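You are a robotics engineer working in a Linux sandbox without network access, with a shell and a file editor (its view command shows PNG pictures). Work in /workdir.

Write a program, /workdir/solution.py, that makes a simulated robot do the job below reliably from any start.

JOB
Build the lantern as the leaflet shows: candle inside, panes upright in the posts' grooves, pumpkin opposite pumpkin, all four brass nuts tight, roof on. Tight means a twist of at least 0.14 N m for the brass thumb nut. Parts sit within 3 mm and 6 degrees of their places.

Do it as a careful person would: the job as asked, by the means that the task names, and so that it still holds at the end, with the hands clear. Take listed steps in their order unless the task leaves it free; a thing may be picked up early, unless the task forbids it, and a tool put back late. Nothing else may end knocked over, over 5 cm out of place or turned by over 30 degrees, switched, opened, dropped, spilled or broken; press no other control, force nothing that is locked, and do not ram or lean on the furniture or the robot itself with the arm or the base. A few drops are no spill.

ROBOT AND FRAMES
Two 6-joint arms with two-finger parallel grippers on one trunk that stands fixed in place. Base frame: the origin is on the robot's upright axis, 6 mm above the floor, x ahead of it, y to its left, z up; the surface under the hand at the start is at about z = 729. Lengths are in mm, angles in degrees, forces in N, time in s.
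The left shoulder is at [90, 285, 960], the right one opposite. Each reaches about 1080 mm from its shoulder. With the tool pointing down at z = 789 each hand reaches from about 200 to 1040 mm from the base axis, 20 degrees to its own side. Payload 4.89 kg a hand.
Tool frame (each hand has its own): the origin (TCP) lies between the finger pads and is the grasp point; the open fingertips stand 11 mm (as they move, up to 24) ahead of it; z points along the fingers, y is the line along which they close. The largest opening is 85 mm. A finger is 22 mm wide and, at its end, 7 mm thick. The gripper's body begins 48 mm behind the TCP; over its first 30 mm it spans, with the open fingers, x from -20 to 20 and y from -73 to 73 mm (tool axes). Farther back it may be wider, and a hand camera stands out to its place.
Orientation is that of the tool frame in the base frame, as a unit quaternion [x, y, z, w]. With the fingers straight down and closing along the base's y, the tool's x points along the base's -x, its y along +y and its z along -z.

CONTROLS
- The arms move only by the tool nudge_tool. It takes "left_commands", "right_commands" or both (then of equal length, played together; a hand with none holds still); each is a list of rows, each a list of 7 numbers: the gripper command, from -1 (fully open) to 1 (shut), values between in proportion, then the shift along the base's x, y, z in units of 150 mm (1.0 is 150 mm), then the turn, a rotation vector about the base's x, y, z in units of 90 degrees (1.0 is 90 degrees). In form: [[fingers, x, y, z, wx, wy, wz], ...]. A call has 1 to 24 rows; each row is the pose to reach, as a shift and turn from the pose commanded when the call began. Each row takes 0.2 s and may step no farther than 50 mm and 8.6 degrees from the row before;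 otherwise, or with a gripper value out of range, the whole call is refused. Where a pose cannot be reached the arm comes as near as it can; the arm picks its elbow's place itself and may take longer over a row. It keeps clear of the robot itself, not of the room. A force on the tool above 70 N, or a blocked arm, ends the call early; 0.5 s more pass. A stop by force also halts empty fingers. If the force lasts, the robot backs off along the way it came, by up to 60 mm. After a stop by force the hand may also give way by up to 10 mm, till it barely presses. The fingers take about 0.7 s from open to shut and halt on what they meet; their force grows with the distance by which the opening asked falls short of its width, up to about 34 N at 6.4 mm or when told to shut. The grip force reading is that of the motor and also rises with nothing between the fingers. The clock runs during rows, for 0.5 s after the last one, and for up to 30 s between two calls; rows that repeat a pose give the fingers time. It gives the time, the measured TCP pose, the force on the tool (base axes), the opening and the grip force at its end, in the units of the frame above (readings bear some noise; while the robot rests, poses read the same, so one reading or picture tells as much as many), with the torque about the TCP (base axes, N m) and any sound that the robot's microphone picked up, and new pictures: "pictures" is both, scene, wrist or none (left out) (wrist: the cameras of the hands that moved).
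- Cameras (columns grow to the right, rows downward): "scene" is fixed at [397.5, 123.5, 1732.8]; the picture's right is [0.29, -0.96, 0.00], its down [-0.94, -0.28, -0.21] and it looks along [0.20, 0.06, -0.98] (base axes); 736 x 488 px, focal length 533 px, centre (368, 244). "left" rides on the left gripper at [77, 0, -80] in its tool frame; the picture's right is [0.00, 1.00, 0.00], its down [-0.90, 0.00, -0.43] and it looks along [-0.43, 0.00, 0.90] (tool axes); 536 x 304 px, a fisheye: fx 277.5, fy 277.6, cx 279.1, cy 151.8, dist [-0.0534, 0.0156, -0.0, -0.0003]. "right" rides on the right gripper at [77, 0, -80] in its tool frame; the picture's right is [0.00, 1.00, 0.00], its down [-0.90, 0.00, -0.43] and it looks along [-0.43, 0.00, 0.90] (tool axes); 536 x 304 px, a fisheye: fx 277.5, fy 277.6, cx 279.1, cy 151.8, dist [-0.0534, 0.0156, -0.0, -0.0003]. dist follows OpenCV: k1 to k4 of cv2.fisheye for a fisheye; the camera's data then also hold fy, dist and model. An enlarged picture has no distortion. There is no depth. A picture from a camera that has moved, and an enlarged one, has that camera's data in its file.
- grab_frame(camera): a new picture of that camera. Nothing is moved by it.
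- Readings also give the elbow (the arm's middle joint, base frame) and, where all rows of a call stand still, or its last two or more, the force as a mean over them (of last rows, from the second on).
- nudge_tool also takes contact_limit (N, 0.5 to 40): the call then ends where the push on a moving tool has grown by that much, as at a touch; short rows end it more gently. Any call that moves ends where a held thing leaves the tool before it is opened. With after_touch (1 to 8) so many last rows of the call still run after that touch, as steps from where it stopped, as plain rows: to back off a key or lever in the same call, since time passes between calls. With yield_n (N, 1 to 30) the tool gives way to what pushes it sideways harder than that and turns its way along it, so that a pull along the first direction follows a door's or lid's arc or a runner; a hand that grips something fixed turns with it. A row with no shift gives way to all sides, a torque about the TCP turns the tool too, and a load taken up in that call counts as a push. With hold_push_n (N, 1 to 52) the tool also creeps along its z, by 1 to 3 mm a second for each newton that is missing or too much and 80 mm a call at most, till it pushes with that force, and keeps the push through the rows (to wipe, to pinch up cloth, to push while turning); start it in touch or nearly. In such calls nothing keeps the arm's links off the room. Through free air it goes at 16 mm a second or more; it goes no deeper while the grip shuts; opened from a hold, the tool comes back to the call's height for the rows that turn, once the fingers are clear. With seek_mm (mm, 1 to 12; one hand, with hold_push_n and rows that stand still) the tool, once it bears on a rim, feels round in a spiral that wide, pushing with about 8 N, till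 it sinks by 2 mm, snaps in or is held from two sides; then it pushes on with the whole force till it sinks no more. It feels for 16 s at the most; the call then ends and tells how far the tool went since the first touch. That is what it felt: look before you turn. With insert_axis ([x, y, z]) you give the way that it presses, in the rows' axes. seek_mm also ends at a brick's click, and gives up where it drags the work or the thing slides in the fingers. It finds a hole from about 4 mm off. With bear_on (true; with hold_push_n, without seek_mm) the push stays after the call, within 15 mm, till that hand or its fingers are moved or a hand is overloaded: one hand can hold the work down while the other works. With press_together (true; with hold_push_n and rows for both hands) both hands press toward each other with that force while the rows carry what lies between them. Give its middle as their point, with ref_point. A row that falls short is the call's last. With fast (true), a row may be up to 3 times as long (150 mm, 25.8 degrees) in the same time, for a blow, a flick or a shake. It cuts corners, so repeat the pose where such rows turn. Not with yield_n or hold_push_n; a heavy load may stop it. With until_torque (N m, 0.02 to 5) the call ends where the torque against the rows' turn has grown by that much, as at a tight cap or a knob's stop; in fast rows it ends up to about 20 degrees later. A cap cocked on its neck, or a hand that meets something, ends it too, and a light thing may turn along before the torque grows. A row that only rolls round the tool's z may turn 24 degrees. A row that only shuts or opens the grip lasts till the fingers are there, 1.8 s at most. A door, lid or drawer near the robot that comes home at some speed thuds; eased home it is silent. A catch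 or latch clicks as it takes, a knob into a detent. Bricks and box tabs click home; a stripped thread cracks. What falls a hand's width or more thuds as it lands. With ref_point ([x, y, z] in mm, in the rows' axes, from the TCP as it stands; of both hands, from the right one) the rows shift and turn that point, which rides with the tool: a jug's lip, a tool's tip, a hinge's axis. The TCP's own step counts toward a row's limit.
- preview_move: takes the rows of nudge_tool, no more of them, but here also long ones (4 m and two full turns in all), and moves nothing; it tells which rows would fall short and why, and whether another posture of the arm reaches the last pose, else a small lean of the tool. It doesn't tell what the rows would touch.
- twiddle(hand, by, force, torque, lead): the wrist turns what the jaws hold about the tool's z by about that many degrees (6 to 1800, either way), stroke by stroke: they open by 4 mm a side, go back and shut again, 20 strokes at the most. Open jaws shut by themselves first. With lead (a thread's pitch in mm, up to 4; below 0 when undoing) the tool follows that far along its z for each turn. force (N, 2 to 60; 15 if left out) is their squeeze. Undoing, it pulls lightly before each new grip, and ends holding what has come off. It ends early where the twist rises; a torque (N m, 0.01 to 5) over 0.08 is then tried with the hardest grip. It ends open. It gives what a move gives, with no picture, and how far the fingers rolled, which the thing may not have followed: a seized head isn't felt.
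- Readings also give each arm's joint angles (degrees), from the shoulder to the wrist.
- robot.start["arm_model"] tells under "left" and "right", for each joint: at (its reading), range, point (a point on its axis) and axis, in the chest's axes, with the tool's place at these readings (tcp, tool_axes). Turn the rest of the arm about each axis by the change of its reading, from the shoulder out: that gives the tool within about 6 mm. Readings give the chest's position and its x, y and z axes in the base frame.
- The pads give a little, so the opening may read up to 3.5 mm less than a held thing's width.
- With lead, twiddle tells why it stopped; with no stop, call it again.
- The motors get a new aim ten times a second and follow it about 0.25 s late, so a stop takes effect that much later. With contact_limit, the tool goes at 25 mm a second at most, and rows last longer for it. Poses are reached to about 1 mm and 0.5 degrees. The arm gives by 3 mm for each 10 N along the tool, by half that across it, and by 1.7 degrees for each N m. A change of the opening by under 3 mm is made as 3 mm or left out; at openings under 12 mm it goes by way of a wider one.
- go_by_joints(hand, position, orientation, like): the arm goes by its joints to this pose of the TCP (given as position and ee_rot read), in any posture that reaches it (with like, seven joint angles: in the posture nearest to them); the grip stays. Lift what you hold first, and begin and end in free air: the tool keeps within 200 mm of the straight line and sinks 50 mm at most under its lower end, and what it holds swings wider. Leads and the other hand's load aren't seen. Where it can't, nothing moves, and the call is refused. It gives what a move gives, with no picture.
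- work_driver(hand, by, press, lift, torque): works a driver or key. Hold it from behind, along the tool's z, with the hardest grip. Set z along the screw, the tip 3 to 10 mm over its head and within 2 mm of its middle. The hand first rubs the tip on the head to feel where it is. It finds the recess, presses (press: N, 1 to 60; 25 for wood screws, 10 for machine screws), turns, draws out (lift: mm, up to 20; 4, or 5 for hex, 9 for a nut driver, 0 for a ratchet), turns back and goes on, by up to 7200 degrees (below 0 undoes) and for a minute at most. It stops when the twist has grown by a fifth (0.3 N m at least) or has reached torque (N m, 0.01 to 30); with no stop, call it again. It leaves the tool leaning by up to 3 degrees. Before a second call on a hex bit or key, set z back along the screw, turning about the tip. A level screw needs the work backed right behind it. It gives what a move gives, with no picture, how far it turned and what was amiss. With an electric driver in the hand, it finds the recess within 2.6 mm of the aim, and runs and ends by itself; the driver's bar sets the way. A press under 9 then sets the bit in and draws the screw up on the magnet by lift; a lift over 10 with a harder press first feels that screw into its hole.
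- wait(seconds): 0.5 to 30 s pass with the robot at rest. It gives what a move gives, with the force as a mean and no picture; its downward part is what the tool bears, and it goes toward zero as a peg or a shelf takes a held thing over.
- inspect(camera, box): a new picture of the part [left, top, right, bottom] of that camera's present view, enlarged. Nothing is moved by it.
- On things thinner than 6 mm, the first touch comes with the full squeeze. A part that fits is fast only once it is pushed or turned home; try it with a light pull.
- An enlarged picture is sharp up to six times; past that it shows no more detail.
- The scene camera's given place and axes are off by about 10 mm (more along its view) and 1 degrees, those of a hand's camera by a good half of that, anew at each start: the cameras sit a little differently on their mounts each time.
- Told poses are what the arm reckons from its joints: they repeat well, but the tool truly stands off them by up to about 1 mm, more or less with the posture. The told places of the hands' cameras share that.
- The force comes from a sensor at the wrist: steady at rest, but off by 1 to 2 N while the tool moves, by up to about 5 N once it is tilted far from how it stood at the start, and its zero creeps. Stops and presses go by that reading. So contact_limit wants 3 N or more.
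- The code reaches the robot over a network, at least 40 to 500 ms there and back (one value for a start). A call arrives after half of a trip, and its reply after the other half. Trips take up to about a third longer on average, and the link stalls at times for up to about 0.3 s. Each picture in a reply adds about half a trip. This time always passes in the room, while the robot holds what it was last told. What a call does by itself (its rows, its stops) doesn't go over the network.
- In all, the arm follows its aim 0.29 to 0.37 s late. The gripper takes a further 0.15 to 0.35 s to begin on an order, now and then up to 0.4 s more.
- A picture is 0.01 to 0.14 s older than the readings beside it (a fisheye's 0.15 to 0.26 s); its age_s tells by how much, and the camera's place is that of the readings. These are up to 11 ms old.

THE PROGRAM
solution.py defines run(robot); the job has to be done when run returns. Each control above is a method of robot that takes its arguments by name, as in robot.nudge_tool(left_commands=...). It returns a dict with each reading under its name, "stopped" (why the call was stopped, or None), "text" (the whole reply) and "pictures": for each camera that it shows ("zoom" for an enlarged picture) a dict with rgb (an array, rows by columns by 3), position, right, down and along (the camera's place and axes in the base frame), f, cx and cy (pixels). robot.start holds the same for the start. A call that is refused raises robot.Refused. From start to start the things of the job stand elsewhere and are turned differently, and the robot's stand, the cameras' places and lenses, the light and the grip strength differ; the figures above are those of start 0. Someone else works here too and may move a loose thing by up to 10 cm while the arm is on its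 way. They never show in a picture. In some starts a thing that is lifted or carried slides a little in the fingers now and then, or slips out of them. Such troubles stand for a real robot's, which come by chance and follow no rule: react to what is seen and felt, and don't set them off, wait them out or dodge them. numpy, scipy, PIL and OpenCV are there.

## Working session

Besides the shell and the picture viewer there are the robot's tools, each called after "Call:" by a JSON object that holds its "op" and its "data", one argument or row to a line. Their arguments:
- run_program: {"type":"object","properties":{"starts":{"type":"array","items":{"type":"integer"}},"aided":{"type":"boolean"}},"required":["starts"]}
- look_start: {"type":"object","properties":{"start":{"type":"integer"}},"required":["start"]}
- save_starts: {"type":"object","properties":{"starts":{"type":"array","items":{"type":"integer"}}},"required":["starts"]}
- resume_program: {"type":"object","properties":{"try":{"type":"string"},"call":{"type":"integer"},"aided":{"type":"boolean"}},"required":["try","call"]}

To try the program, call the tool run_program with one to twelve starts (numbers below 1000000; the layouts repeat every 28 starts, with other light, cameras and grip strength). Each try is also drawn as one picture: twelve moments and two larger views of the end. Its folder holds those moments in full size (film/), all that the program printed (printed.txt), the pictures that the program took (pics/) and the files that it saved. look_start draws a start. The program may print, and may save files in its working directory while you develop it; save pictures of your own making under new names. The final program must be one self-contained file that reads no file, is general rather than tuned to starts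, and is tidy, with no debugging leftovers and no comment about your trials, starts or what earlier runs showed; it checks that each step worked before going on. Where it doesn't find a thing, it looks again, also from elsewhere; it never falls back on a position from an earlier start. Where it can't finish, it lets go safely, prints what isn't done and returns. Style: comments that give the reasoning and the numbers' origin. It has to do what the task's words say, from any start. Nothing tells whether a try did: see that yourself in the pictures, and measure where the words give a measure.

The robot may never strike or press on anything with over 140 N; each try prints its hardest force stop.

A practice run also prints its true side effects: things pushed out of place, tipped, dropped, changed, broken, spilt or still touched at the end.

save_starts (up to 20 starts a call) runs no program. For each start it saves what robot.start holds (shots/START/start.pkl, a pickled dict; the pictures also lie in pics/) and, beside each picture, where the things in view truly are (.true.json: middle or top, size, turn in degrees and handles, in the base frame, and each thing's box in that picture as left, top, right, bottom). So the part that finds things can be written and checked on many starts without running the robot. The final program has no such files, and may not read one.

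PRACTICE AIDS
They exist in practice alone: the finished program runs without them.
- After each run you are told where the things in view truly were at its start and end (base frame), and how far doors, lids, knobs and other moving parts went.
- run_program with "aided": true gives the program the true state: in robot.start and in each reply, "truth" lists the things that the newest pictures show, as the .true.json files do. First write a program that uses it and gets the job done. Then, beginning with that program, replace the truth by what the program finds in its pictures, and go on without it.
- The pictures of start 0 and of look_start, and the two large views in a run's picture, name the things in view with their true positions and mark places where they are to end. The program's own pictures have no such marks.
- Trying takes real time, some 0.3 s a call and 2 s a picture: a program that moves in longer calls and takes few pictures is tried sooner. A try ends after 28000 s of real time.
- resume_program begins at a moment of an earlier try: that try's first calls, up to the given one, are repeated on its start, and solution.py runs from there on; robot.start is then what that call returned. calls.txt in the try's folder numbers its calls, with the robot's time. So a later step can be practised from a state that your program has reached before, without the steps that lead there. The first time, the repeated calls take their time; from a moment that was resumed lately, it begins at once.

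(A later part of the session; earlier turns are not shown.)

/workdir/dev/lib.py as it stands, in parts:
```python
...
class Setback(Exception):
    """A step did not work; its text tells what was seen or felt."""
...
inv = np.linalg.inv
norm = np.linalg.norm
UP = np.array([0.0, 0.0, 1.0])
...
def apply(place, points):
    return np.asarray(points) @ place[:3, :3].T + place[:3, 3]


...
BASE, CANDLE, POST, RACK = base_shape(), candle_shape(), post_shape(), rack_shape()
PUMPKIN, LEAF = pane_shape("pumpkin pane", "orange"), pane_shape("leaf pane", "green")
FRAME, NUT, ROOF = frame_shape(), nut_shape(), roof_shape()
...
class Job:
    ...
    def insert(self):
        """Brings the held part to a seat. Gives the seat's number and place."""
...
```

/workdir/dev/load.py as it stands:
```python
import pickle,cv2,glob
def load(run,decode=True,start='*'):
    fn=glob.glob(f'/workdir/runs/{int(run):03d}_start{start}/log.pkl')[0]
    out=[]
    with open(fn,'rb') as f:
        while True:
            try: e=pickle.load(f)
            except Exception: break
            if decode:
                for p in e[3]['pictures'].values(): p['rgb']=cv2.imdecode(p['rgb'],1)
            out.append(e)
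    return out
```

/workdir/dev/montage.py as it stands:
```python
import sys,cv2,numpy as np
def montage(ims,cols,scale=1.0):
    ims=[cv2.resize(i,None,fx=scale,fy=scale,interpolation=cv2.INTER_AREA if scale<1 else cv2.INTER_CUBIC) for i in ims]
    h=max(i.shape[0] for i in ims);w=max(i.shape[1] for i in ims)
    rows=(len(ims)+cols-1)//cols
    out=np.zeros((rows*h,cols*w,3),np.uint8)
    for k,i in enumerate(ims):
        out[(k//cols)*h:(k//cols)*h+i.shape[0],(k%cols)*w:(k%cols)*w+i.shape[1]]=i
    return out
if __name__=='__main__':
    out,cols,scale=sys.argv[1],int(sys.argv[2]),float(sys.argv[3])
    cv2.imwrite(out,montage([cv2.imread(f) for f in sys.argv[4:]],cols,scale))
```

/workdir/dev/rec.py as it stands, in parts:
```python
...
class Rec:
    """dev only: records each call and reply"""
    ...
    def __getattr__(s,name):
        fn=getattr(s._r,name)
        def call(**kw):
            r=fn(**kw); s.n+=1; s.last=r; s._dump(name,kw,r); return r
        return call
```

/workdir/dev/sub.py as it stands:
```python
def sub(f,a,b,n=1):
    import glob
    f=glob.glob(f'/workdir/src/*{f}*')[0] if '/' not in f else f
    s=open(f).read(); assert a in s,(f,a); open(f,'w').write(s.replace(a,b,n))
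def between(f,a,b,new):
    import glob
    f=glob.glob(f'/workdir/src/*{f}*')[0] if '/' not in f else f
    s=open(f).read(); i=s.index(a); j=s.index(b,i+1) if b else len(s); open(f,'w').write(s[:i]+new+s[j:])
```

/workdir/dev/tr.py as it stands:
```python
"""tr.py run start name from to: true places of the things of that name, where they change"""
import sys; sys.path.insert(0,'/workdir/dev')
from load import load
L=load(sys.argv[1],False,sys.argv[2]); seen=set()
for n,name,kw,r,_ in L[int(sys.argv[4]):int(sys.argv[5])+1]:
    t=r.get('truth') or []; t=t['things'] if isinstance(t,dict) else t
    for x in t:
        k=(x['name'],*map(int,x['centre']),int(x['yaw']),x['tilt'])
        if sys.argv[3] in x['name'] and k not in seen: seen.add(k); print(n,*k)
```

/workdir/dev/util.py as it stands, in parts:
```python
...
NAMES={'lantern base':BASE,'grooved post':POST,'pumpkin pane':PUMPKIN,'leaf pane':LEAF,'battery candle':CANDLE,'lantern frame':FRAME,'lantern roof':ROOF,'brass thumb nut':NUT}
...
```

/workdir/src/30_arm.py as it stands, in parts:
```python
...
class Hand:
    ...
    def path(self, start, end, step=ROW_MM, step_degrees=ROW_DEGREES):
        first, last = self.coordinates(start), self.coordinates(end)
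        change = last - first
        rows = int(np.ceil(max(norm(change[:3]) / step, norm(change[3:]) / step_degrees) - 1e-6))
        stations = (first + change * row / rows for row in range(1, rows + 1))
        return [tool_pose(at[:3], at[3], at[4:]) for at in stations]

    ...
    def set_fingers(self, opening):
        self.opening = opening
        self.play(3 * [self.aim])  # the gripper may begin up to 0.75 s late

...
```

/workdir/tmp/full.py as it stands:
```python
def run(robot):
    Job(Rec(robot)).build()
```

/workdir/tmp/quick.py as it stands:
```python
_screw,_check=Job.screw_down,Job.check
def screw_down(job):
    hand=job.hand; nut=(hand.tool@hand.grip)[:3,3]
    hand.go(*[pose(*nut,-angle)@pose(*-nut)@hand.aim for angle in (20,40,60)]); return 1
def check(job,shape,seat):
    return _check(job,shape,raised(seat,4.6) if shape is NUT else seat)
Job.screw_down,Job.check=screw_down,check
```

View /workdir/tmp/m1.png

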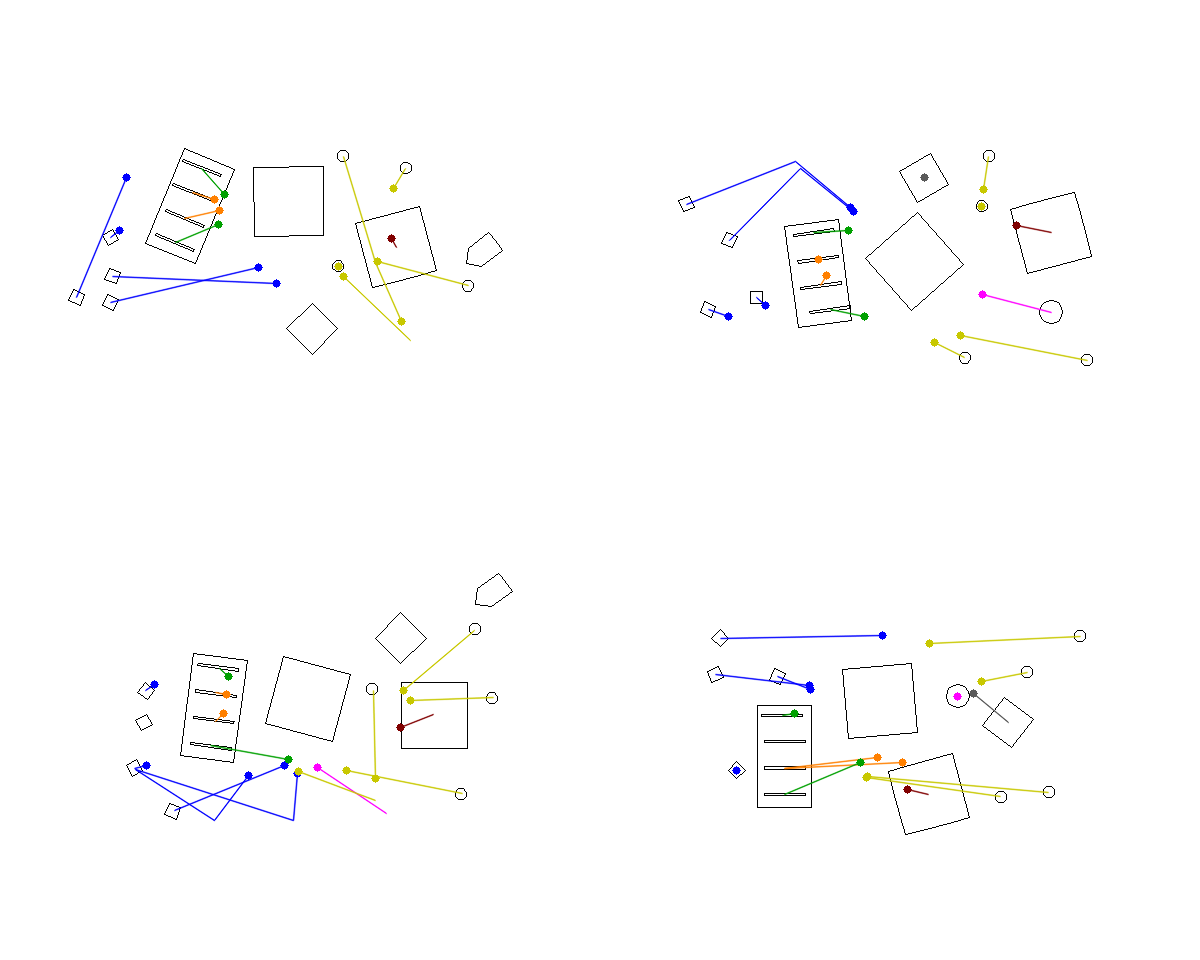

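```bash
cd /workdir && cat > tmp/induce3.py <<'E'
def print(*a):
    _b.print('!!',*a,file=_notes,flush=True)
    if not str(a[0]).startswith('Setback'): _b.print(*a)
_near,_persist,_add=Job.bring_near,Job.persist,Job.add_part
DROPS={(CANDLE,1),(POST,4),(POST,2),(PUMPKIN,2),(LEAF,1),(FRAME,1),(NUT,3),(NUT,1),(ROOF,1)}
def nudge_tool(s,**kw):
    key=[k for k in kw if k.endswith('commands')][0]; rows=kw[key]; n=s.fuse
    if n is not None and n<len(rows)+4:
        s.fuse=None; hand=s.job.hand; k=max(0,n-4); rows=rows[:k+3] if n>=4 else [[1,0,0,0,0,0,0]]
        rows=[list(r) for r in (rows+3*rows[-1:])[:min(24,k+4)]]
        for r in rows[k:]: r[0]=1-2*min(85,hand.grasp.opening+4)/85
        hand.reading=Rec.__getattr__(s,'nudge_tool')(**{key:rows}); hand.aim=hand.tool; hand.set_fingers(0)
        s.job.note('DROP',float(norm((hand.aim-hand.source)[:2,3])),float((hand.aim@hand.grip)[2,3]-s.job.table)); raise Setback('dropped')
    if n is not None: s.fuse-=len(rows)+4
    return Rec.__getattr__(s,'nudge_tool')(**kw)
Rec.nudge_tool,Rec.fuse=nudge_tool,None
def bring_near(job,goal):
    hand=job.hand; shape=hand.load; seen=job.__dict__.setdefault('_dropped',set()); key=(shape,len(job.open_seats[shape]))
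    if key in DROPS-seen:
        seen.add(key); job.robot.job=job; job.robot.fuse=int(np.random.default_rng(int(abs(hand.source[1,3])*100)).integers(0,18))
    _near(job,goal)
class GiveUp(Exception): pass
def add_part(job,shape):
    if job.setbacks>5: raise GiveUp
    _add(job,shape)
def persist(job,*a):
    try: _persist(job,*a)
    except GiveUp: job.setbacks=0; job.note('GAVE UP')
    return True
Job.bring_near,Job.persist,Job.add_part=bring_near,persist,add_part
E
cat dev/drops.py dev/digest.py; dev/build.sh dev/rec.py dev/hooks.py tmp/quick.py tmp/induce3.py tmp/full.py
```

```text
"""drops.py run [start]: what happened after each drop"""
import sys,subprocess,re
out=subprocess.run(['python3','/workdir/dev/digest.py',*sys.argv[1:]],capture_output=True,text=True); on=False
print(out.stderr,end='')
for l in out.stdout.split('\n'):
    if l.startswith('=='): print(l); on=False; continue
    l=re.sub(r'!!the [a-z ]*? is not where it was looked for\.','!nf',l).replace('!!dropped.','').replace('!!the ','!').replace(' leaflet',' lf').replace('left hand did not arrive: ','')
    if 'DROP' in l: on=True; print('*',l.split()[0],re.findall(r'(\w+)\?',l)[0],l[l.index('DROP'):]); continue
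    if on or '!' in l: print('   ',re.sub(r' (candle|post|pumpkin|leaf|frame|nut|roof)\?',' ?',l)[:210])
    if ' ok' in l or (' sits' in l and '!' not in l) or 'GAVE' in l: on=False
"""digest.py run [start] [-q]: one line per part; -q only lines with something unusual"""
import sys,glob,re
quiet='-q' in sys.argv; A=[a for a in sys.argv if a!='-q']
for fn in sorted(glob.glob(f'/workdir/runs/{int(A[1]):03d}_start{A[2] if len(A)>2 else "*"}/notes.txt')):
    print('==',fn.split('/')[-2]); line=''; tw=[]
    def flush():
        if not quiet or re.search(r'!!|ANY|TURN|<',line) or line.count(' v')>4: print(line)
    for l in open(fn):
        w=l.replace('[',' ').replace(']',' ').split()
        if l.startswith('!!'): line+=' !!'+l[2:].strip().replace('Setback: ','')[:90]; continue
        if len(w)<2: continue
        k=w[1]
        if k=='checkpoint': flush(); line=w[0]
        elif '?' in l: a,b=l.split('?'); b=b.split(); line+=f' {a.split(None,1)[1].split()[0]}?{b[0][1:]}'+(f'/{b[1][1:]}'+(f't{float(w[-1]):.0f}' if float(w[-1])>1 else '') if '[' not in b[1] else '')
        elif k=='anyhow': line+=f' ANY{w[2][1:]}t{float(w[-1]):.0f}'
        elif k=='again': line+=f' ag{w[2][1:]}({w[3]} {w[4]})' if float(w[2])<.7 or max(abs(float(x)) for x in w[3:5])>1.2 else ''
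        elif k=='load': f=[float(x) for x in w[2:]]; line+=f' TURN(q{f[6]}|q{f[7]} {f[11]} {f[12]} {f[13]})' if max(map(abs,f[11:14]))>1.4 and f[7]>f[6] else f' SLID(q{f[6]} {f[0]} {f[2]})' if abs(f[2])>1.4 else f' L{f[6]}' if f[6]<.6 else ''
        elif k=='slide': line+=f' s({w[2][1:]} {w[3]})' if abs(float(w[3]))>.9 or float(w[2])<.5 else ''
        elif k=='stroke': line+=f' gap{w[2]}' if w[3]=='True' else ''
        elif k=='lantern': line+=f' lan{w[2][1:]}({w[3]} {w[4]} {w[5]})' if float(w[2])<.5 or max(abs(float(x)) for x in w[3:6])>2.5 else ''
        elif k=='lowered': line+=f' v{float(w[6]):.0f}'
        elif k=='sits': f=[float(x) for x in w[2:]]; line+=(f' sits{w[2][1:]}/{w[3]}' if f[0]<.6 or f[1]<.4 else ' ok')+(f'({f[2]} {f[3]} {f[4]})' if max(map(abs,f[2:5]))>2 else '')
        elif k=='twist': f=sorted(float(x) for x in l[l.index('[')+1:l.index(']')].split()); line+=f' tw{f[-1]:.2f}x{len(f)}'; tw.append(f[-1])
        elif k=='calibrated': line+=' cal'+w[2]
        elif k=='leaflet': line+=' leaflet'+w[2][1:]
        elif k=='foot': line+=f' ft{w[3]}' if abs(float(w[3]))>.7 and float(w[2])>.5 else ''
        elif k=='strays': line+=' strays'+'/'.join(x[1:] for x in w[2::4])
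        elif k=='DROP': line+=' DROP'+(w[2].split('.')[0] if len(w)>2 else '')
        elif k=='cost':
            f=[float(x) for x in w[2:]]
            if len(f)>1: line+=f' stop{f[0]:.0f}(y{f[4]:.0f} l{(f[5]**2+f[6]**2)**.5:.0f}>l{(f[11]**2+f[12]**2)**.5:.0f})'
        elif k not in('gripped','guides','socket'): line+=' <'+l.split(None,1)[1].strip()[:60]+'>'
    print(line,'twists',*tw)
```

Call:
{"op": "run_program", "data": {
  "starts": [74,75,76,77],
  "aided": true
}}

```text
start 74: the program ran to its end; ended at 2764 s after 1594 calls; force stops 0; side effects: none; picture: runs/026_start74/film.png
truly, at the start (base frame, mm): lantern base middle [576.0, 216.0, 794.0], turned 114.0 degrees; grooved post middle [498.0, 425.0, 777.0], turned -82.0 degrees; grooved post middle [698.0, 577.0, 777.0], turned 19.0 degrees; grooved post middle [727.0, 466.0, 777.0], turned -86.0 degrees; grooved post middle [618.0, 611.0, 777.0], turned 146.0 degrees; pumpkin pane middle [617.0, 361.0, 781.0], turned -86.0 degrees; leaf pane middle [573.0, 358.0, 781.0], turned -86.0 degrees; pumpkin pane middle [660.0, 363.0, 781.0], turned -86.0 degrees; leaf pane middle [704.0, 366.0, 781.0], turned -86.0 degrees; battery candle middle [703.0, 183.0, 762.0], turned -144.0 degrees; lantern frame middle [602.0, -23.0, 737.0], turned 1.0 degrees; lantern roof middle [721.0, 7.0, 752.0], turned -168.0 degrees; brass thumb nut middle [772.0, -122.0, 741.0], turned 122.0 degrees; brass thumb nut middle [585.0, -115.0, 741.0], turned -131.0 degrees; brass thumb nut middle [479.0, -127.0, 741.0], turned -108.0 degrees; brass thumb nut middle [466.0, 0.0, 741.0], turned 38.0 degrees
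truly, at the end (base frame, mm): lantern base middle [574.0, 215.0, 794.0], turned 114.0 degrees; grooved post middle [554.0, 163.0, 791.0], turned 24.0 degrees; grooved post middle [627.0, 196.0, 791.0], turned 114.0 degrees; grooved post middle [522.0, 235.0, 791.0], turned -66.0 degrees; grooved post middle [595.0, 268.0, 791.0], turned -157.0 degrees; pumpkin pane middle [558.0, 251.0, 792.0], turned 25.0 degrees; leaf pane middle [573.0, 362.0, 788.0], turned -86.0 degrees; pumpkin pane middle [590.0, 179.0, 792.0], turned -155.0 degrees; battery candle middle [575.0, 215.0, 780.0], turned -62.0 degrees; lantern frame middle [576.0, 215.0, 841.0], turned 24.0 degrees; lantern roof middle [576.0, 215.0, 861.0], turned -155.0 degrees; brass thumb nut middle [521.0, 235.0, 860.0], turned 78.0 degrees; brass thumb nut middle [477.0, 196.0, 741.0], turned -178.0 degrees; brass thumb nut middle [555.0, 163.0, 860.0], turned -148.0 degrees; brass thumb nut middle [594.0, 268.0, 860.0], turned -58.0 degrees; tail feather middle [592.0, -384.0, 785.0], turned -87.0 degrees
Not done: 1 x leaf pane not fitted, 1 x nut not fitted.

start 75: the program ran to its end; ended at 2530 s after 1332 calls; force stops 0; side effects: none; picture: runs/026_start75/film.png
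truly, at the start (base frame, mm): lantern base middle [695.0, 177.0, 796.0], turned -12.0 degrees; grooved post middle [620.0, 462.0, 778.0], turned -100.0 degrees; grooved post middle [579.0, 400.0, 778.0], turned -4.0 degrees; grooved post middle [562.0, 329.0, 778.0], turned -54.0 degrees; grooved post middle [803.0, 487.0, 778.0], turned -169.0 degrees; pumpkin pane middle [672.0, 375.0, 782.0], turned -87.0 degrees; leaf pane middle [628.0, 372.0, 782.0], turned -87.0 degrees; pumpkin pane middle [716.0, 377.0, 782.0], turned -87.0 degrees; leaf pane middle [760.0, 379.0, 782.0], turned -87.0 degrees; battery candle middle [777.0, -76.0, 764.0], turned -107.0 degrees; lantern frame middle [614.0, -29.0, 738.0], turned -78.0 degrees; lantern roof middle [751.0, 41.0, 754.0], turned 26.0 degrees; brass thumb nut middle [485.0, 181.0, 743.0], turned -54.0 degrees; brass thumb nut middle [723.0, -72.0, 743.0], turned 173.0 degrees; brass thumb nut middle [473.0, 52.0, 743.0], turned 112.0 degrees; brass thumb nut middle [566.0, -162.0, 743.0], turned 98.0 degrees
truly, at the end (base frame, mm): lantern base middle [695.0, 178.0, 796.0], turned -11.0 degrees; grooved post middle [727.0, 131.0, 793.0], turned 78.0 degrees; grooved post middle [648.0, 147.0, 793.0], turned -12.0 degrees; grooved post middle [664.0, 225.0, 793.0], turned -100.0 degrees; pumpkin pane middle [687.0, 138.0, 794.0], turned -12.0 degrees; leaf pane middle [657.0, 185.0, 794.0], turned 78.0 degrees; pumpkin pane middle [765.0, 280.0, 735.0], turned -165.0 degrees; lantern frame middle [696.0, 178.0, 843.0], turned -101.0 degrees; lantern roof middle [696.0, 177.0, 862.0], turned -11.0 degrees; brass thumb nut middle [664.0, 225.0, 862.0], turned -139.0 degrees; brass thumb nut middle [648.0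, 147.0, 862.0], turned 86.0 degrees; brass thumb nut middle [742.0, 210.0, 862.0], turned 41.0 degrees; brass thumb nut middle [727.0, 131.0, 862.0], turned -139.0 degrees; tail feather middle [600.0, -409.0, 786.0], turned -87.0 degrees
Not done: 1 x pumpkin pane not fitted.

start 76: the program ran to its end; ended at 2335 s after 1213 calls; force stops 0; side effects: none; picture: runs/026_start76/film.png
truly, at the start (base frame, mm): lantern base middle [657.0, 218.0, 804.0], turned -169.0 degrees; grooved post middle [618.0, 494.0, 786.0], turned -66.0 degrees; grooved post middle [452.0, 557.0, 786.0], turned -22.0 degrees; grooved post middle [713.0, 491.0, 786.0], turned -76.0 degrees; grooved post middle [740.0, 563.0, 786.0], turned -163.0 degrees; pumpkin pane middle [581.0, 377.0, 790.0], turned -74.0 degrees; leaf pane middle [539.0, 365.0, 790.0], turned -74.0 degrees; pumpkin pane middle [623.0, 389.0, 790.0], turned -74.0 degrees; leaf pane middle [665.0, 401.0, 790.0], turned -74.0 degrees; battery candle middle [434.0, 197.0, 772.0], turned 169.0 degrees; lantern frame middle [604.0, 44.0, 746.0], turned -88.0 degrees; lantern roof middle [750.0, 5.0, 762.0], turned 67.0 degrees; brass thumb nut middle [855.0, -60.0, 751.0], turned -127.0 degrees; brass thumb nut middle [471.0, -113.0, 751.0], turned 131.0 degrees; brass thumb nut middle [460.0, -1.0, 751.0], turned -38.0 degrees; brass thumb nut middle [540.0, 152.0, 751.0], turned 97.0 degrees
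truly, at the end (base frame, mm): lantern base middle [649.0, 214.0, 804.0], turned -165.0 degrees; grooved post middle [600.0, 242.0, 801.0], turned -77.0 degrees; grooved post middle [622.0, 165.0, 801.0], turned 15.0 degrees; grooved post middle [677.0, 263.0, 801.0], turned -164.0 degrees; grooved post middle [699.0, 186.0, 801.0], turned -165.0 degrees; pumpkin pane middle [640.0, 252.0, 802.0], turned 15.0 degrees; pumpkin pane middle [660.0, 176.0, 802.0], turned -165.0 degrees; leaf pane middle [625.0, 298.0, 768.0], turned 7.0 degrees; lantern frame middle [650.0, 214.0, 851.0], turned -75.0 degrees; lantern roof middle [650.0, 214.0, 870.0], turned 106.0 degrees; brass thumb nut middle [600.0, 242.0, 870.0], turned -157.0 degrees; brass thumb nut middle [621.0, 165.0, 870.0], turned 68.0 degrees; brass thumb nut middle [678.0, 263.0, 870.0], turned 68.0 degrees; brass thumb nut middle [699.0, 186.0, 870.0], turned 68.0 degrees; pane holder middle [602.0, 384.0, 752.0], turned -74.0 degrees
Not done: 1 x leaf pane not fitted.

start 77: the program ran to its end; ended at 3290 s after 1782 calls; force stops 0; side effects: lantern rack tipped; turkey tail tipped; turkey tail was pushed out of place; picture: runs/026_start77/film.png
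truly, at the start (base frame, mm): lantern base middle [674.0, 30.0, 791.0], turned -103.0 degrees; grooved post middle [468.0, 494.0, 774.0], turned -77.0 degrees; grooved post middle [686.0, 438.0, 774.0], turned 28.0 degrees; grooved post middle [533.0, 530.0, 774.0], turned -44.0 degrees; grooved post middle [753.0, 575.0, 774.0], turned -171.0 degrees; pumpkin pane middle [536.0, 375.0, 778.0], turned -65.0 degrees; leaf pane middle [496.0, 356.0, 778.0], turned -65.0 degrees; pumpkin pane middle [576.0, 393.0, 778.0], turned -65.0 degrees; leaf pane middle [616.0, 412.0, 778.0], turned -65.0 degrees; battery candle middle [715.0, 293.0, 760.0], turned 20.0 degrees; lantern frame middle [389.0, 127.0, 734.0], turned -144.0 degrees; lantern roof middle [613.0, -96.0, 750.0], turned -90.0 degrees; brass thumb nut middle [477.0, -81.0, 739.0], turned 108.0 degrees; brass thumb nut middle [536.0, -59.0, 739.0], turned -66.0 degrees; brass thumb nut middle [723.0, -145.0, 739.0], turned 171.0 degrees; brass thumb nut middle [801.0, -86.0, 739.0], turned 17.0 degrees
truly, at the end (base frame, mm): lantern base middle [660.0, -58.0, 791.0], turned -106.0 degrees; grooved post middle [632.0, -8.0, 789.0], turned -105.0 degrees; grooved post middle [610.0, -85.0, 789.0], turned -16.0 degrees; grooved post middle [688.0, -107.0, 789.0], turned 165.0 degrees; pumpkin pane middle [649.0, -96.0, 790.0], turned 164.0 degrees; leaf pane middle [673.0, 7.0, 763.0], turned -96.0 degrees; leaf pane middle [588.0, 446.0, 731.0], turned 90.0 degrees; battery candle middle [659.0, -58.0, 777.0], turned -5.0 degrees; lantern frame middle [660.0, -58.0, 839.0], turned 164.0 degrees; lantern roof middle [660.0, -58.0, 858.0], turned -106.0 degrees; brass thumb nut middle [709.0, -30.0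, 858.0], turned 37.0 degrees; brass thumb nut middle [611.0, -86.0, 858.0], turned -143.0 degrees; brass thumb nut middle [688.0, -107.0, 858.0], turned -144.0 degrees; brass thumb nut middle [632.0, -9.0, 858.0], turned -99.0 degrees; tail feather middle [552.0, -388.0, 782.0], turned -89.0 degrees; log slice middle [613.0, -553.0, 762.0], turned -89.0 degrees
Not done: 2 x leaf pane not fitted.
```

```bash
cd /workdir
PYTHONPATH=dev python3 - <<'E'
from sub import *
sub('/workdir/dev/digest.py',"line+=' DROP'+(w[2].split('.')[0] if len(w)>2 else '')","line+=' DROP'+'^'.join(x.split('.')[0] for x in w[2:])")
sub('/workdir/dev/digest.py',"'socket')","'socket','low')")
E
python3 dev/drops.py 26
```

```text
== 026_start74
* 75 candle DROP39^155 
    114 strays.34/.44 ?.41/.00t90 ANY.00t0 ?.33/.03t90 ANY.18t145 ?.76/.68t90 stop6(y-86 l35>l0) v0
    149 strays.34/.44 ?.36/.00t90 ANY.00t0 ?.35/.06t90 ANY.00t0 ?.82/.80 v-0 ok
* 187 post DROP57^45 
    224 strays.52/.20 ?.60/.00t90 ?.97/.98 v-0 ok
* 271 post DROP96^155 
    308 strays.51/.20 ?.54/.10t90 ANY.00t0 ?.93/.98t90 stop14(y-83 l45>l0) v0
    335 strays.51/.20 ?.46/.12t90 ANY.00t0 ?.93/.95 v-0 ok
* 431 pumpkin DROP0^45 
    468 strays.08/.25 ?.89/.58 v-1 ok
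* 537 leaf DROP0^132 
    574 strays.31/.37 ?.40/.32 ANY.40t1 ?.34/.69 ANY.83t90 !leaf pane cannot be gripped where it is.
    621 strays.14/.13 ?.58/.90 ANY.75t90 !leaf pane cannot be gripped where it is.
    654 strays.39/.50 ?.45/.55 ANY.37t89 ?.44/.39 ANY.46t90 ?.59/.90 ANY.69t90 !leaf pane cannot be gripped where it is.
    709 strays.45/.53 ?.49/.43 ANY.86t90 !leaf pane cannot be gripped where it is.
    742 strays.04/.36 ?.46/.05 ANY.80t179 ag.50(-0.21 -0.16) TURN(q0.7|q0.8 0.15 3.51 0.46) s(.68 2.72) v87 v85 v85 v85 v85 v85 TURN(q0.64|q0.86 0.38 5.48 0.1) s(.35 1.14) v77 s(.39 2.30) v78 s(.38 3.71) v76 s(.42 
    1055 <GAVE UP>
* 1055 frame DROP80^44 
    1093 strays.10/.19 ?.97/.89 v0 ok
* 1192 nut DROP218^45 
    1232 strays.10/.06 ?.87/.86 v-0 ok
* 1279 nut DROP98^163 
    1323 strays.09/.06 ?.77/.85t180 ANY.65t180 stop110(y87 l54>l0) !hand touched something on its way to the nut.
    1365 strays.10/.07 ?.78/.81t180 ANY.76t180 stop44(y108 l54>l35) !hand touched something on its way to the nut.
    1401 strays.10/.06 ?.78/.83t180 ANY.73t180 stop57(y104 l54>l0) !hand touched something on its way to the nut.
    1443 strays.10/.05 ?.80/.85t180 ANY.71t180 !nut cannot be gripped where it is.
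    1476 strays.13/.05 ?.75/.82t180 ANY.75t180 stop49(y-72 l45>l72) !hand touched something on its way to the nut.
    1518 <GAVE UP>
* 1518 roof DROP88^44 
    1556 strays.61/.58 ?.15/.22 ANY.19t87 ?.13/.15 ANY.22t88 ?.82/.79 v0 ok !!Not done: 1 x leaf pane not fitted, 1 x nut not fitted. twists
== 026_start75
* 77 candle DROP135^132 
    115 strays.63/.60 ?.40/.00t90 ANY.00t0 ?.43/.00t90 ANY.00t0 ?.81/.78 v-0 sits.59/0.32
* 154 post DROP0^110 
    191 strays.45/.15 ?.40/.00t90 ?.90/.79 v3 v3 v0 ok
* 250 post DROP176^110 
    288 strays.43/.17 ?.51/.04t90 ANY.00t0 ?.94/.73 v3 v0 ok
* 355 pumpkin DROP59^111 
    393 strays.77/.71 ?.20/.43t90 ANY.28t36 ?.27/.38t90 ANY.31t157 ?.96/.57 v-0 ok
    431 ?.61/.75t90 ANY.75t90 !pumpkin pane cannot be gripped where it is.
    464 strays.76/.72 ?.25/.44t90 ANY.23t90 ?.33/.30t90 ANY.20t90 ?.64/.75t90 ANY.70t90 !pumpkin pane cannot be gripped where it is.
    519 strays.77/.73 ?.24/.44t90 ANY.32t119 ?.23/.25t90 ANY.15t35 ?.67/.77t90 ANY.69t90 !pumpkin pane cannot be gripped where it is.
    568 strays.71/.69 ?.13/.38t90 ANY.34t118 ?.51/.54t90 ANY.58t91 ?.63/.77t90 ANY.69t90 !pumpkin pane cannot be gripped where it is.
    623 strays.77/.73 ?.26/.44t90 ANY.23t90 ?.33/.28t90 ANY.21t116 ?.63/.75t90 ANY.69t90 !pumpkin pane cannot be gripped where it is.
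    672 strays.77/.71 ?.24/.44t90 ANY.30t76 ?.23/.21t90 ANY.29t152 ?.65/.77t90 ANY.70t90 !pumpkin pane cannot be gripped where it is.
* 749 leaf DROP136^44 
    786 strays.15/.02 ?.92/.84t90 stop8(y3 l35>l0) v0
    804 strays.15/.02 ?.27/.41 ANY.70t90 stop9(y0 l35>l77) v1
    827 strays.15/.02 ?.22/.61 ANY.69t89 stop9(y-60 l45>l71) v1
    854 strays.15/.02 ?.23/.63 ANY.66t88 stop9(y-60 l45>l71) !jaws read 0.0 mm, which is not the leaf pane.
    900 strays.01/.00 ?.85/.85t90 ANY.83t90 stop9(y-56 l45>l38) v1
    923 strays.01/.00 ?.74/.97 ANY.86t1 v-0 ok
* 953 frame DROP18^155 
    992 strays.28/.27 ?.94/.89 v1 ok
* 1039 nut DROP191^45 
    1077 strays.22/.17 ?.65/.83t88 ANY.67t85 stop6(y77 l35>l0) v1
    1103 strays.22/.17 ?.86/.88 v1 ok
* 1148 nut DROP0^45 
    1185 strays.23/.11 ?.82/.82t180 ANY.62t180 stop17(y93 l45>l0) TURN(q0.74|q0.8 -2.32 0.15 -0.14) v1
    1209 strays.23/.11 ?.62/.83t88 ANY.76t85 stop5(y-0 l35>l0) v1
    1231 strays.23/.11 ?.90/.87 v1 ok
* 1254 roof DROP59^44 
    1293 strays.43/.35 ?.17/.13 ANY.36t90 ?.26/.23 ANY.00t0 ?.84/.78 v1 sits.94/0.13 !!Not done: 1 x pumpkin pane not fitted. twists
== 026_start76
* 77 candle DROP97^155 
    115 strays.31/.27 ?.39/.00t90 ANY.00t0 ?.84/.81 v-0 ok
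* 144 post DROP76^45 
    181 strays.44/.21 ?.27/.04t90 ANY.00t0 ?.93/.82 v-0 ok
* 233 post DROP0^44 
    270 strays.44/.21 ?.30/.26 ANY.29t175 ?.88/.90 !stopped in row 8 (left hand): the held thing left the tool; 
    320 strays.42/.27 ?.34/.11t90 ANY.00t0 ?.91/.99t90 ANY.92t90 stop14(y107 l35>l0) L0.57 v1
    351 strays.42/.27 ?.29/.10t90 ANY.00t0 ?.93/.84 ANY.86t0 v-0 ok
* 413 pumpkin DROP0^44 
    451 strays.10/.22 ?.96/.68 v-0 ok
* 524 leaf DROP58^44 
    562 strays.52/.74 ?.60/.13 ANY.29t0 ?.28/.59t90 ANY.40t73 ?.35/.44 ANY.78t73 stop43(y-76 l51>l0) !hand touched something on its way to the leaf pane.
    622 strays.46/.52 ?.64/.35 ANY.39t0 ?.34/.43t90 ANY.78t105 stop42(y105 l50>l62) !hand touched something on its way to the leaf pane.
    668 strays.37/.40 ?.38/.00 ANY.79t75 stop48(y-80 l41>l0) !hand touched something on its way to the leaf pane.
    712 strays.57/.73 ?.52/.29 ANY.78t105 stop41(y-72 l55>l0) ag.67(0.47 0.67) !hand touched something on its way to the leaf pane.
    750 strays.45/.55 ?.49/.41 ANY.77t106 stop48(y100 l36>l60) !hand touched something on its way to the leaf pane.
    794 <GAVE UP>
* 794 frame DROP35^155 
    835 strays.33/.09 ?.05/.04 ANY.41t108 ?.91/.89 lan.27(1.24 0.94 0.27) lan.71(-8.90 -2.51 4.38) v1 ok
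* 924 nut DROP157^45 
    961 strays.25/.19 ?.87/.84 v0 ok
* 1011 nut DROP57^44 
    1049 strays.24/.21 ?.68/.75t88 ANY.70t88 stop6(y54 l35>l0) !stopped in row 5 (left hand): the held thing left the tool; 
    1098 strays.22/.14 ?.76/.79t88 ANY.70t85 stop5(y29 l35>l0) v1
    1123 strays.22/.14 ?.90/.87 ANY.87t0 v0 ok
* 1152 roof DROP0^45 
    1189 strays.55/.26 ?.09/.01 ?.75/.99 v1 sits.94/0.23 !!Not done: 1 x leaf pane not fitted. twists
== 026_start77
* 77 candle DROP0^44 
    114 strays.65/.27 ?.36/.00t90 ANY.00t0 ?.77/.74 SLID(q0.84 -0.0 1.69) v-0 sits.69/0.29
* 146 post DROP39^154 
    183 strays.48/.35 ?.39/.05t90 ANY.14t166 ?.34/.48 ANY.28t0 ?.90/.77 v-0 ok
* 246 post DROP214^44 
    283 strays.45/.33 ?.46/.03t90 ANY.26t177 ?.34/.49 ANY.25t0 ?.93/.80t90 stop7(y-108 l45>l0) TURN(q0.86|q0.9 -0.19 2.87 -0.12) v1
    318 strays.45/.33 ?.52/.04t90 ANY.24t9 ?.36/.53 ANY.23t0 ?.93/.88 v0 ok
    359 ?.81/.64t90 stop6(y56 l45>l0) ag.09(0.01 1.42) !post is not as it was seen.
* 450 pumpkin DROP59^44  TURN(q0.38|q0.5 0.57 11.31 1.67) v-4
    495 strays.10/.93 ?.40/.53t90 ANY.47t91 ?.83/.76 ag.94(0.29 -3.54) TURN(q0.76|q0.85 0.06 -1.54 -0.22) lan.08(-0.35 0.12 -0.09) lan.13(-8.48 12.25 -1.30) lf.36 lantern?.18 lantern?.85 s(.81 -1.61) v86 v85 v88 v8
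    590 ?.03/.00 !nf
    617 strays.17/.10 ?.84/.07t90 ANY.23t168 ?.27/.02 !nf
    808 ?.38/.00 !nf
    837 strays.77/.66 ?.49/.83 ANY.69t90 !leaf pane cannot be gripped where it is.
    926 strays.67/.60 ?.41/.05 ANY.42t99 ?.34/.00 ANY.45t2 ?.31/.32 ANY.66t90 !leaf pane cannot be gripped where it is.
    975 strays.56/.54 ?.03/.14t90 ANY.85t92 !leaf pane cannot be gripped where it is.
    1061 strays.77/.67 ?.40/.44 ANY.50t88 ?.34/.44 ANY.40t3 ?.28/.70 ANY.63t90 !leaf pane cannot be gripped where it is.
    1200 strays.68/.66 ?.35/.10 ANY.39t90 ?.36/.36 ANY.36t89 ?.20/.45 ANY.54t94 ?.03/.00 ?.07/.00 ?.02/.00 ?.09/.00 !nf
* 1263 frame DROP211^111 
    1301 strays.24/.92 ?.25/.34 ANY.19t92 ?.44/.92 ANY.84t9 v1 ok
* 1406 nut DROP71^44 
    1443 strays.15/.11 ?.88/.87 v1 ok
* 1492 nut DROP0^42 
    1529 strays.15/.11 ?.79/.67t180 ANY.62t180 stop49(y-119 l35>l77) !hand touched something on its way to the nut.
    1573 strays.07/.15 ?.82/.71t180 ANY.68t180 stop22(y-26 l45>l37) v1
    1603 strays.34/.15 ?.29/.00t128 ?.66/.76t88 ANY.69t85 stop5(y30 l35>l0) v1
    1629 strays.34/.15 ?.32/.00t128 ?.86/.85 ANY.59t0 ?.31/.00t145 ?.36/.00t145 ANY.21t128 !nf
    1674 strays.20/.10 ?.86/.85 ANY.78t0 v1 ok
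* 1706 roof DROP6^154 
    1742 strays.35/.96 ?.16/.37 ANY.22t0 ?.31/.50 ANY.31t0 ?.95/.82 v1 sits.93/0.10 !!Not done: 2 x leaf pane not fitted. twists
    
```

```bash
cd /workdir && cat > tmp/slidestat.py <<'E'
import glob,collections,re,sys
P=collections.Counter(); S=collections.defaultdict(list); D=collections.Counter()
for fn in sorted(glob.glob('runs/*/notes.txt')):
    if int(fn[5:8])<int(sys.argv[1]): continue
    cur=None; first=False
    for l in open(fn):
        w=l.replace('[',' ').replace(']',' ').split()
        if len(w)<2: continue
        if '?' in l: cur=w[1].strip('?')
        if w[1]=='gripped':
            k=cur+('E' if float(w[2])>60 else ''); P[k]+=1
        if w[1]=='load' and len(w)>5 and abs(float(w[4]))>1.9: S[k].append(round(float(w[4])))
        if 'left the tool' in l or 'slipped out' in l: D[k]+=1
for k in P: print(k,P[k],'drops',D[k],'slides',S[k])
E
python3 tmp/slidestat.py 16; python3 dev/digest.py 26 77 | sed -n 12,22p | cut -c1-900; python3 dev/tr.py 26 77 post 280 420
```

```text
candle 69 drops 4 slides []
post 226 drops 15 slides [2]
pumpkin 102 drops 3 slides [4, 13, 10]
leaf 75 drops 3 slides [4, 11, 5]
frame 58 drops 2 slides []
nut 226 drops 8 slides [-3, -3, -3, -2, 4, 3]
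roof 53 drops 0 slides [4]
pumpkinE 13 drops 0 slides []
leafE 24 drops 1 slides [2]
390 strays.45/.24 post?.29/.10 ANY.23t6 post?.82/.66t90 stop6(y57 l45>l0) v1
417 strays.45/.24 post?.38/.02t90 ANY.29t5 post?.94/.89 v0 ok
450 pumpkin?.87/.68 DROP59^44 !!dropped. TURN(q0.38|q0.5 0.57 11.31 1.67) v-4
495 strays.10/.93 pumpkin?.40/.53t90 ANY.47t91 pumpkin?.83/.76 ag.94(0.29 -3.54) TURN(q0.76|q0.85 0.06 -1.54 -0.22) lan.08(-0.35 0.12 -0.09) lan.13(-8.48 12.25 -1.30) leaflet.36 lantern?.18 lantern?.85 s(.81 -1.61) v86 v85 v88 v85 v88 v0 ok
590 pumpkin?.03/.00 !!the pumpkin pane is not where it was looked for.
617 strays.17/.10 pumpkin?.84/.07t90 ANY.23t168 pumpkin?.27/.02 !!the pumpkin pane is not where it was looked for.
658 strays.14/.11 pumpkin?.82/.07t90 ANY.24t10 pumpkin?.31/.19 ANY.69t90 stop9(y-83 l35>l0) ag.66(0.75 0.33) v0
692 strays.14/.11 pumpkin?.82/.78 ANY.81t0 TURN(q0.6|q0.86 -0.04 -2.83 0.15) lan.13(-0.03 0.67 0.46) lan.25(13.13 -9.57 -3.21) leaflet.50 lantern?.19 lantern?.78 SLID(q0.67 0.46 10.26) ft-1.78 s(.69 2.18) v79 s(.72 -1.09) v80 v79 v79 s(.72 -1.10) v80 v81 v80 s(.73 0.93) v79 s(.76 -2.11) v81 v81 TURN(q0.69|q0.83 -0.14 -1.82 -0.1) v2 sits.99/0.14
808 leaf?.38/.00 !!the leaf pane is not where it was looked for.
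837 strays.77/.66 leaf?.49/.83 ANY.69t90 !!the leaf pane cannot be gripped where it is.
876 strays.67/.60 leaf?.48/.06 ANY.32t1 leaf?.35/.00 ANY.38t89 leaf?.33/.80 ANY.27t127 leaf?.83/.84t90 ANY.73t90 stop9(y85 l45>l0) v1
280 grooved post 644 78 789 -103 0
280 grooved post 626 1 789 -13 0
280 grooved post 591 566 739 163 90
280 grooved post 702 362 739 -34 90
307 grooved post 591 566 739 -28 90
308 grooved post 591 566 784 -42 90
309 grooved post 591 566 895 -105 90
310 grooved post 579 211 929 0 180
312 grooved post 577 211 783 0 177
314 grooved post 577 210 783 0 177
316 grooved post 576 210 775 0 177
317 grooved post 579 210 774 0 180
343 grooved post 579 210 820 0 180
344 grooved post 591 111 819 0 180
345 grooved post 591 111 930 0 180
346 grooved post 722 61 929 -103 180
349 grooved post 721 60 902 -103 180
350 grooved post 722 61 902 -103 180
351 grooved post 722 59 902 -103 180
352 grooved post 722 60 902 -103 180
353 grooved post 722 60 792 -103 180
354 grooved post 722 60 789 -103 180
355 grooved post 721 60 789 -103 180
363 grooved post 718 425 739 -34 90
406 grooved post 718 425 739 151 90
407 grooved post 718 425 784 139 90
408 grooved post 658 262 784 113 90
409 grooved post 657 262 894 165 90
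410 grooved post 639 228 929 0 180
412 grooved post 639 228 782 0 180
413 grooved post 639 229 782 0 180
415 grooved post 639 229 774 0 180
```

```bash
cd /workdir && python3 dev/tr.py 26 77 tail 0 1782; python3 dev/tr.py 26 77 turkey 0 1782;  python3 dev/tr.py 26 77 "lantern base" 400 1782 | head -30; python3 dev/tr.py 26 77 "holder" 0 1782 | head;  python3 dev/tr.py 26 77 "rack" 0 1782 | head; python3 dev/digest.py 26 77 | tail -14 | cut -c1-250
```

```text
400 lantern base 674 30 791 -103 0
556 lantern base 673 31 791 -102 0
708 lantern base 663 -58 791 -105 0
709 lantern base 663 -59 791 -105 0
756 lantern base 662 -59 791 -105 0
758 lantern base 662 -59 791 -106 0
793 lantern base 661 -59 791 -106 0
1461 lantern base 660 -59 791 -106 0
1700 lantern base 660 -59 791 -105 0
1701 lantern base 660 -58 792 -105 0
1702 lantern base 660 -58 791 -105 0
1716 lantern base 660 -58 791 -106 0
1301 strays.24/.92 frame?.25/.34 ANY.19t92 frame?.44/.92 ANY.84t9 v1 ok
1335 nut?.92/.81 cal10 nut?.90/.82 stop4(y40 l0>l15) v0
1380 nut?.89/.77 v1 ok
1406 nut?.88/.88 stop4(y-1 l15>l0) DROP71^44 !!dropped.
1443 strays.15/.11 nut?.88/.87 v1 ok
1467 nut?.86/.87 v0 ok
1492 nut?.89/.75 DROP0^42 !!dropped.
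1529 strays.15/.11 nut?.79/.67t180 ANY.62t180 stop49(y-119 l35>l77) !!the hand touched something on its way to the nut.
1573 strays.07/.15 nut?.82/.71t180 ANY.68t180 stop22(y-26 l45>l37) v1
1603 strays.34/.15 nut?.29/.00t128 nut?.66/.76t88 ANY.69t85 stop5(y30 l35>l0) v1
1629 strays.34/.15 nut?.32/.00t128 nut?.86/.85 ANY.59t0 nut?.31/.00t145 nut?.36/.00t145 ANY.21t128 !!the nut is not where it was looked for.
1674 strays.20/.10 nut?.86/.85 ANY.78t0 v1 ok
1706 roof?.85/.93 stop5(y29 l15>l15) DROP6^154 !!dropped.
1742 strays.35/.96 roof?.16/.37 ANY.22t0 roof?.31/.50 ANY.31t0 roof?.95/.82 v1 sits.93/0.10 !!Not done: 2 x leaf pane not fitted. twists
```

View /workdir/runs/026_start77/film.png

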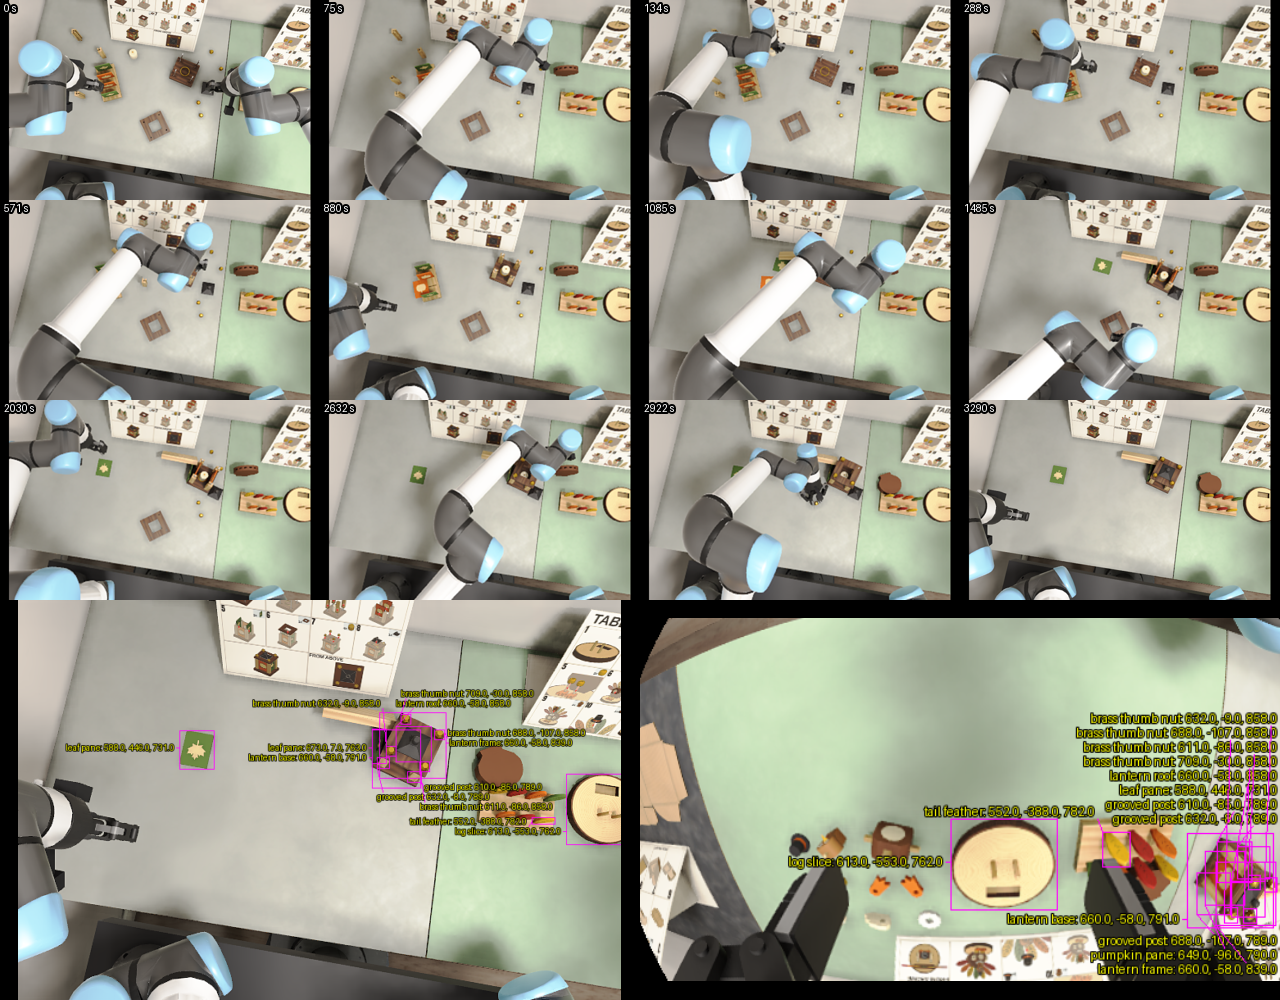

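```bash
cd /workdir && cat dev/calls.py; python3 dev/calls.py 26 77 686 708 | cut -c1-170; python3 - <<'E'
import sys; sys.path.insert(0,'dev')
from util import *
Lf=pickle.load(open('tmp/leaflets.pkl','rb')); print(type(Lf), type(Lf[0]))
import collections; R=collections.defaultdict(list)
for s in range(28):
    P=Lf[s]; P=P if isinstance(P,np.ndarray) else [p for p in P if isinstance(p,np.ndarray) and p.shape==(4,4)][0]
    for c in ['scene','left','right']:
        for t in json.load(open(f'/workdir/shots/{s}/pics/000_{c}.true.json'))['things']:
            if t['name'] not in NAMES or t['name']=='brass thumb nut': R[t['name']].append((*apply(inv(P),t['centre'])[:2],t['foot_top_z'][1]-P[2,3],*t['size']))
for k,v in R.items(): v=np.array(v); print(k,len(v),v.min(0).round(),v.max(0).round())
E
```

```text
"""calls.py run start from to"""
import sys; sys.path.insert(0,'/workdir/dev')
from util import *
L=load(sys.argv[1],False,sys.argv[2])
for n,name,kw,r,_ in L[int(sys.argv[3]):int(sys.argv[4])+1]:
    if 'left_position' not in r: print(n,name); continue
    h='right' if 'right_commands' in kw else 'left'
    e=(Rotation.from_quat(r[h+'_ee_rot'])*Rotation.from_rotvec([0,180,0],degrees=True).inv()).as_euler('zyx',degrees=True)
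    print(n,len(kw.get(h+'_commands',[])),'c'*('contact_limit' in kw)+'t'*('until_torque' in kw),*r[h+'_position'],'|',*e.round(1),'|F',*r[h+'_ft_force'],'|T',*r[h+'_ft_torque'],'|w',r[h+'_width'],r[h+'_grasp_force'],(r['stopped'] or '')[11:62].replace('(left hand)',''),*(r[h+'_joint angles'] if len(sys.argv)>5 else []))
686 11  599.0 487.1 831.5 | -0.1 54.8 0.2 |F 0.4 -2.6 0.6 |T 0.21 -0.17 -0.29 |w 68.2 24.0 
687 3  598.0 486.6 831.4 | -0.1 54.8 0.2 |F 0.7 -2.7 0.6 |T 0.22 -0.13 -0.28 |w 68.2 24.0 
688 3  598.9 486.7 832.3 | -0.1 54.8 0.2 |F 0.5 -2.6 0.2 |T 0.22 -0.13 -0.26 |w 68.2 24.8 
689 3  597.9 486.9 831.2 | -0.1 54.8 0.2 |F 0.4 -2.7 0.3 |T 0.21 -0.13 -0.3 |w 68.2 24.3 
690 17 c 598.5 486.8 812.3 | -0.4 54.8 0.4 |F 0.5 -2.4 1.3 |T 0.25 -0.13 -0.26 |w 68.2 24.0 row 16 : the force on the tool changed b
691 3  598.5 486.7 812.3 | -0.1 54.8 0.2 |F 0.4 -2.4 0.4 |T 0.18 -0.14 -0.25 |w 79.6 0.1 
692 6  598.2 487.8 929.4 | -0.1 54.8 0.2 |F 0.4 -2.7 0.0 |T 0.22 -0.08 -0.3 |w 79.6 0.0 
693 9  540.5 487.1 949.4 | 0.2 0.2 0.2 |F 0.8 -0.1 0.2 |T 0.01 0.06 0.01 |w 85.0 0.1 
694 inspect
695 4  560.0 597.4 949.0 | 0.2 0.3 0.2 |F 0.6 -0.1 0.0 |T 0.0 0.02 0.03 |w 85.0 0.1 
696 inspect
697 5  660.1 486.8 949.2 | 0.2 -0.1 0.0 |F 0.5 0.7 0.2 |T -0.11 0.03 0.02 |w 85.0 0.0 
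698 inspect
699 5  560.0 377.3 949.0 | 0.2 -0.1 0.0 |F 1.1 0.4 0.7 |T -0.09 0.11 0.01 |w 85.0 0.1 
700 inspect
701 13  580.1 487.7 909.4 | -90.0 0.0 -0.0 |F 0.5 -0.3 0.9 |T 0.03 0.02 -0.01 |w 14.8 0.1 
702 6 c 580.5 487.4 850.2 | -89.8 -0.1 0.1 |F 0.3 0.1 0.6 |T -0.02 -0.01 0.02 |w 14.8 0.1 
703 inspect
704 4 c 580.4 486.7 811.9 | -89.8 0.1 0.1 |F 0.5 0.0 1.2 |T -0.04 0.01 0.01 |w 14.8 0.1 
705 2  580.6 486.5 808.9 | -89.8 0.0 0.2 |F 0.6 -0.2 0.9 |T -0.01 0.04 0.02 |w 14.8 0.0 
706 3  580.6 486.5 808.9 | -89.8 0.0 0.2 |F 0.3 0.0 1.1 |T -0.02 0.0 0.02 |w 3.9 21.0 
707 5  580.2 486.6 854.9 | -89.8 0.1 0.1 |F 0.4 0.1 -0.1 |T -0.04 0.04 0.01 |w 3.9 20.9 
708 17  697.8 186.2 854.1 | -89.8 0.0 0.3 |F 1.0 3.8 0.0 |T 0.07 0.01 0.05 |w 3.9 21.0 
<class 'dict'> <class 'tuple'>Traceback (most recent call last):
  File "<stdin>", line 6, in <module>
IndexError: list index out of range
```

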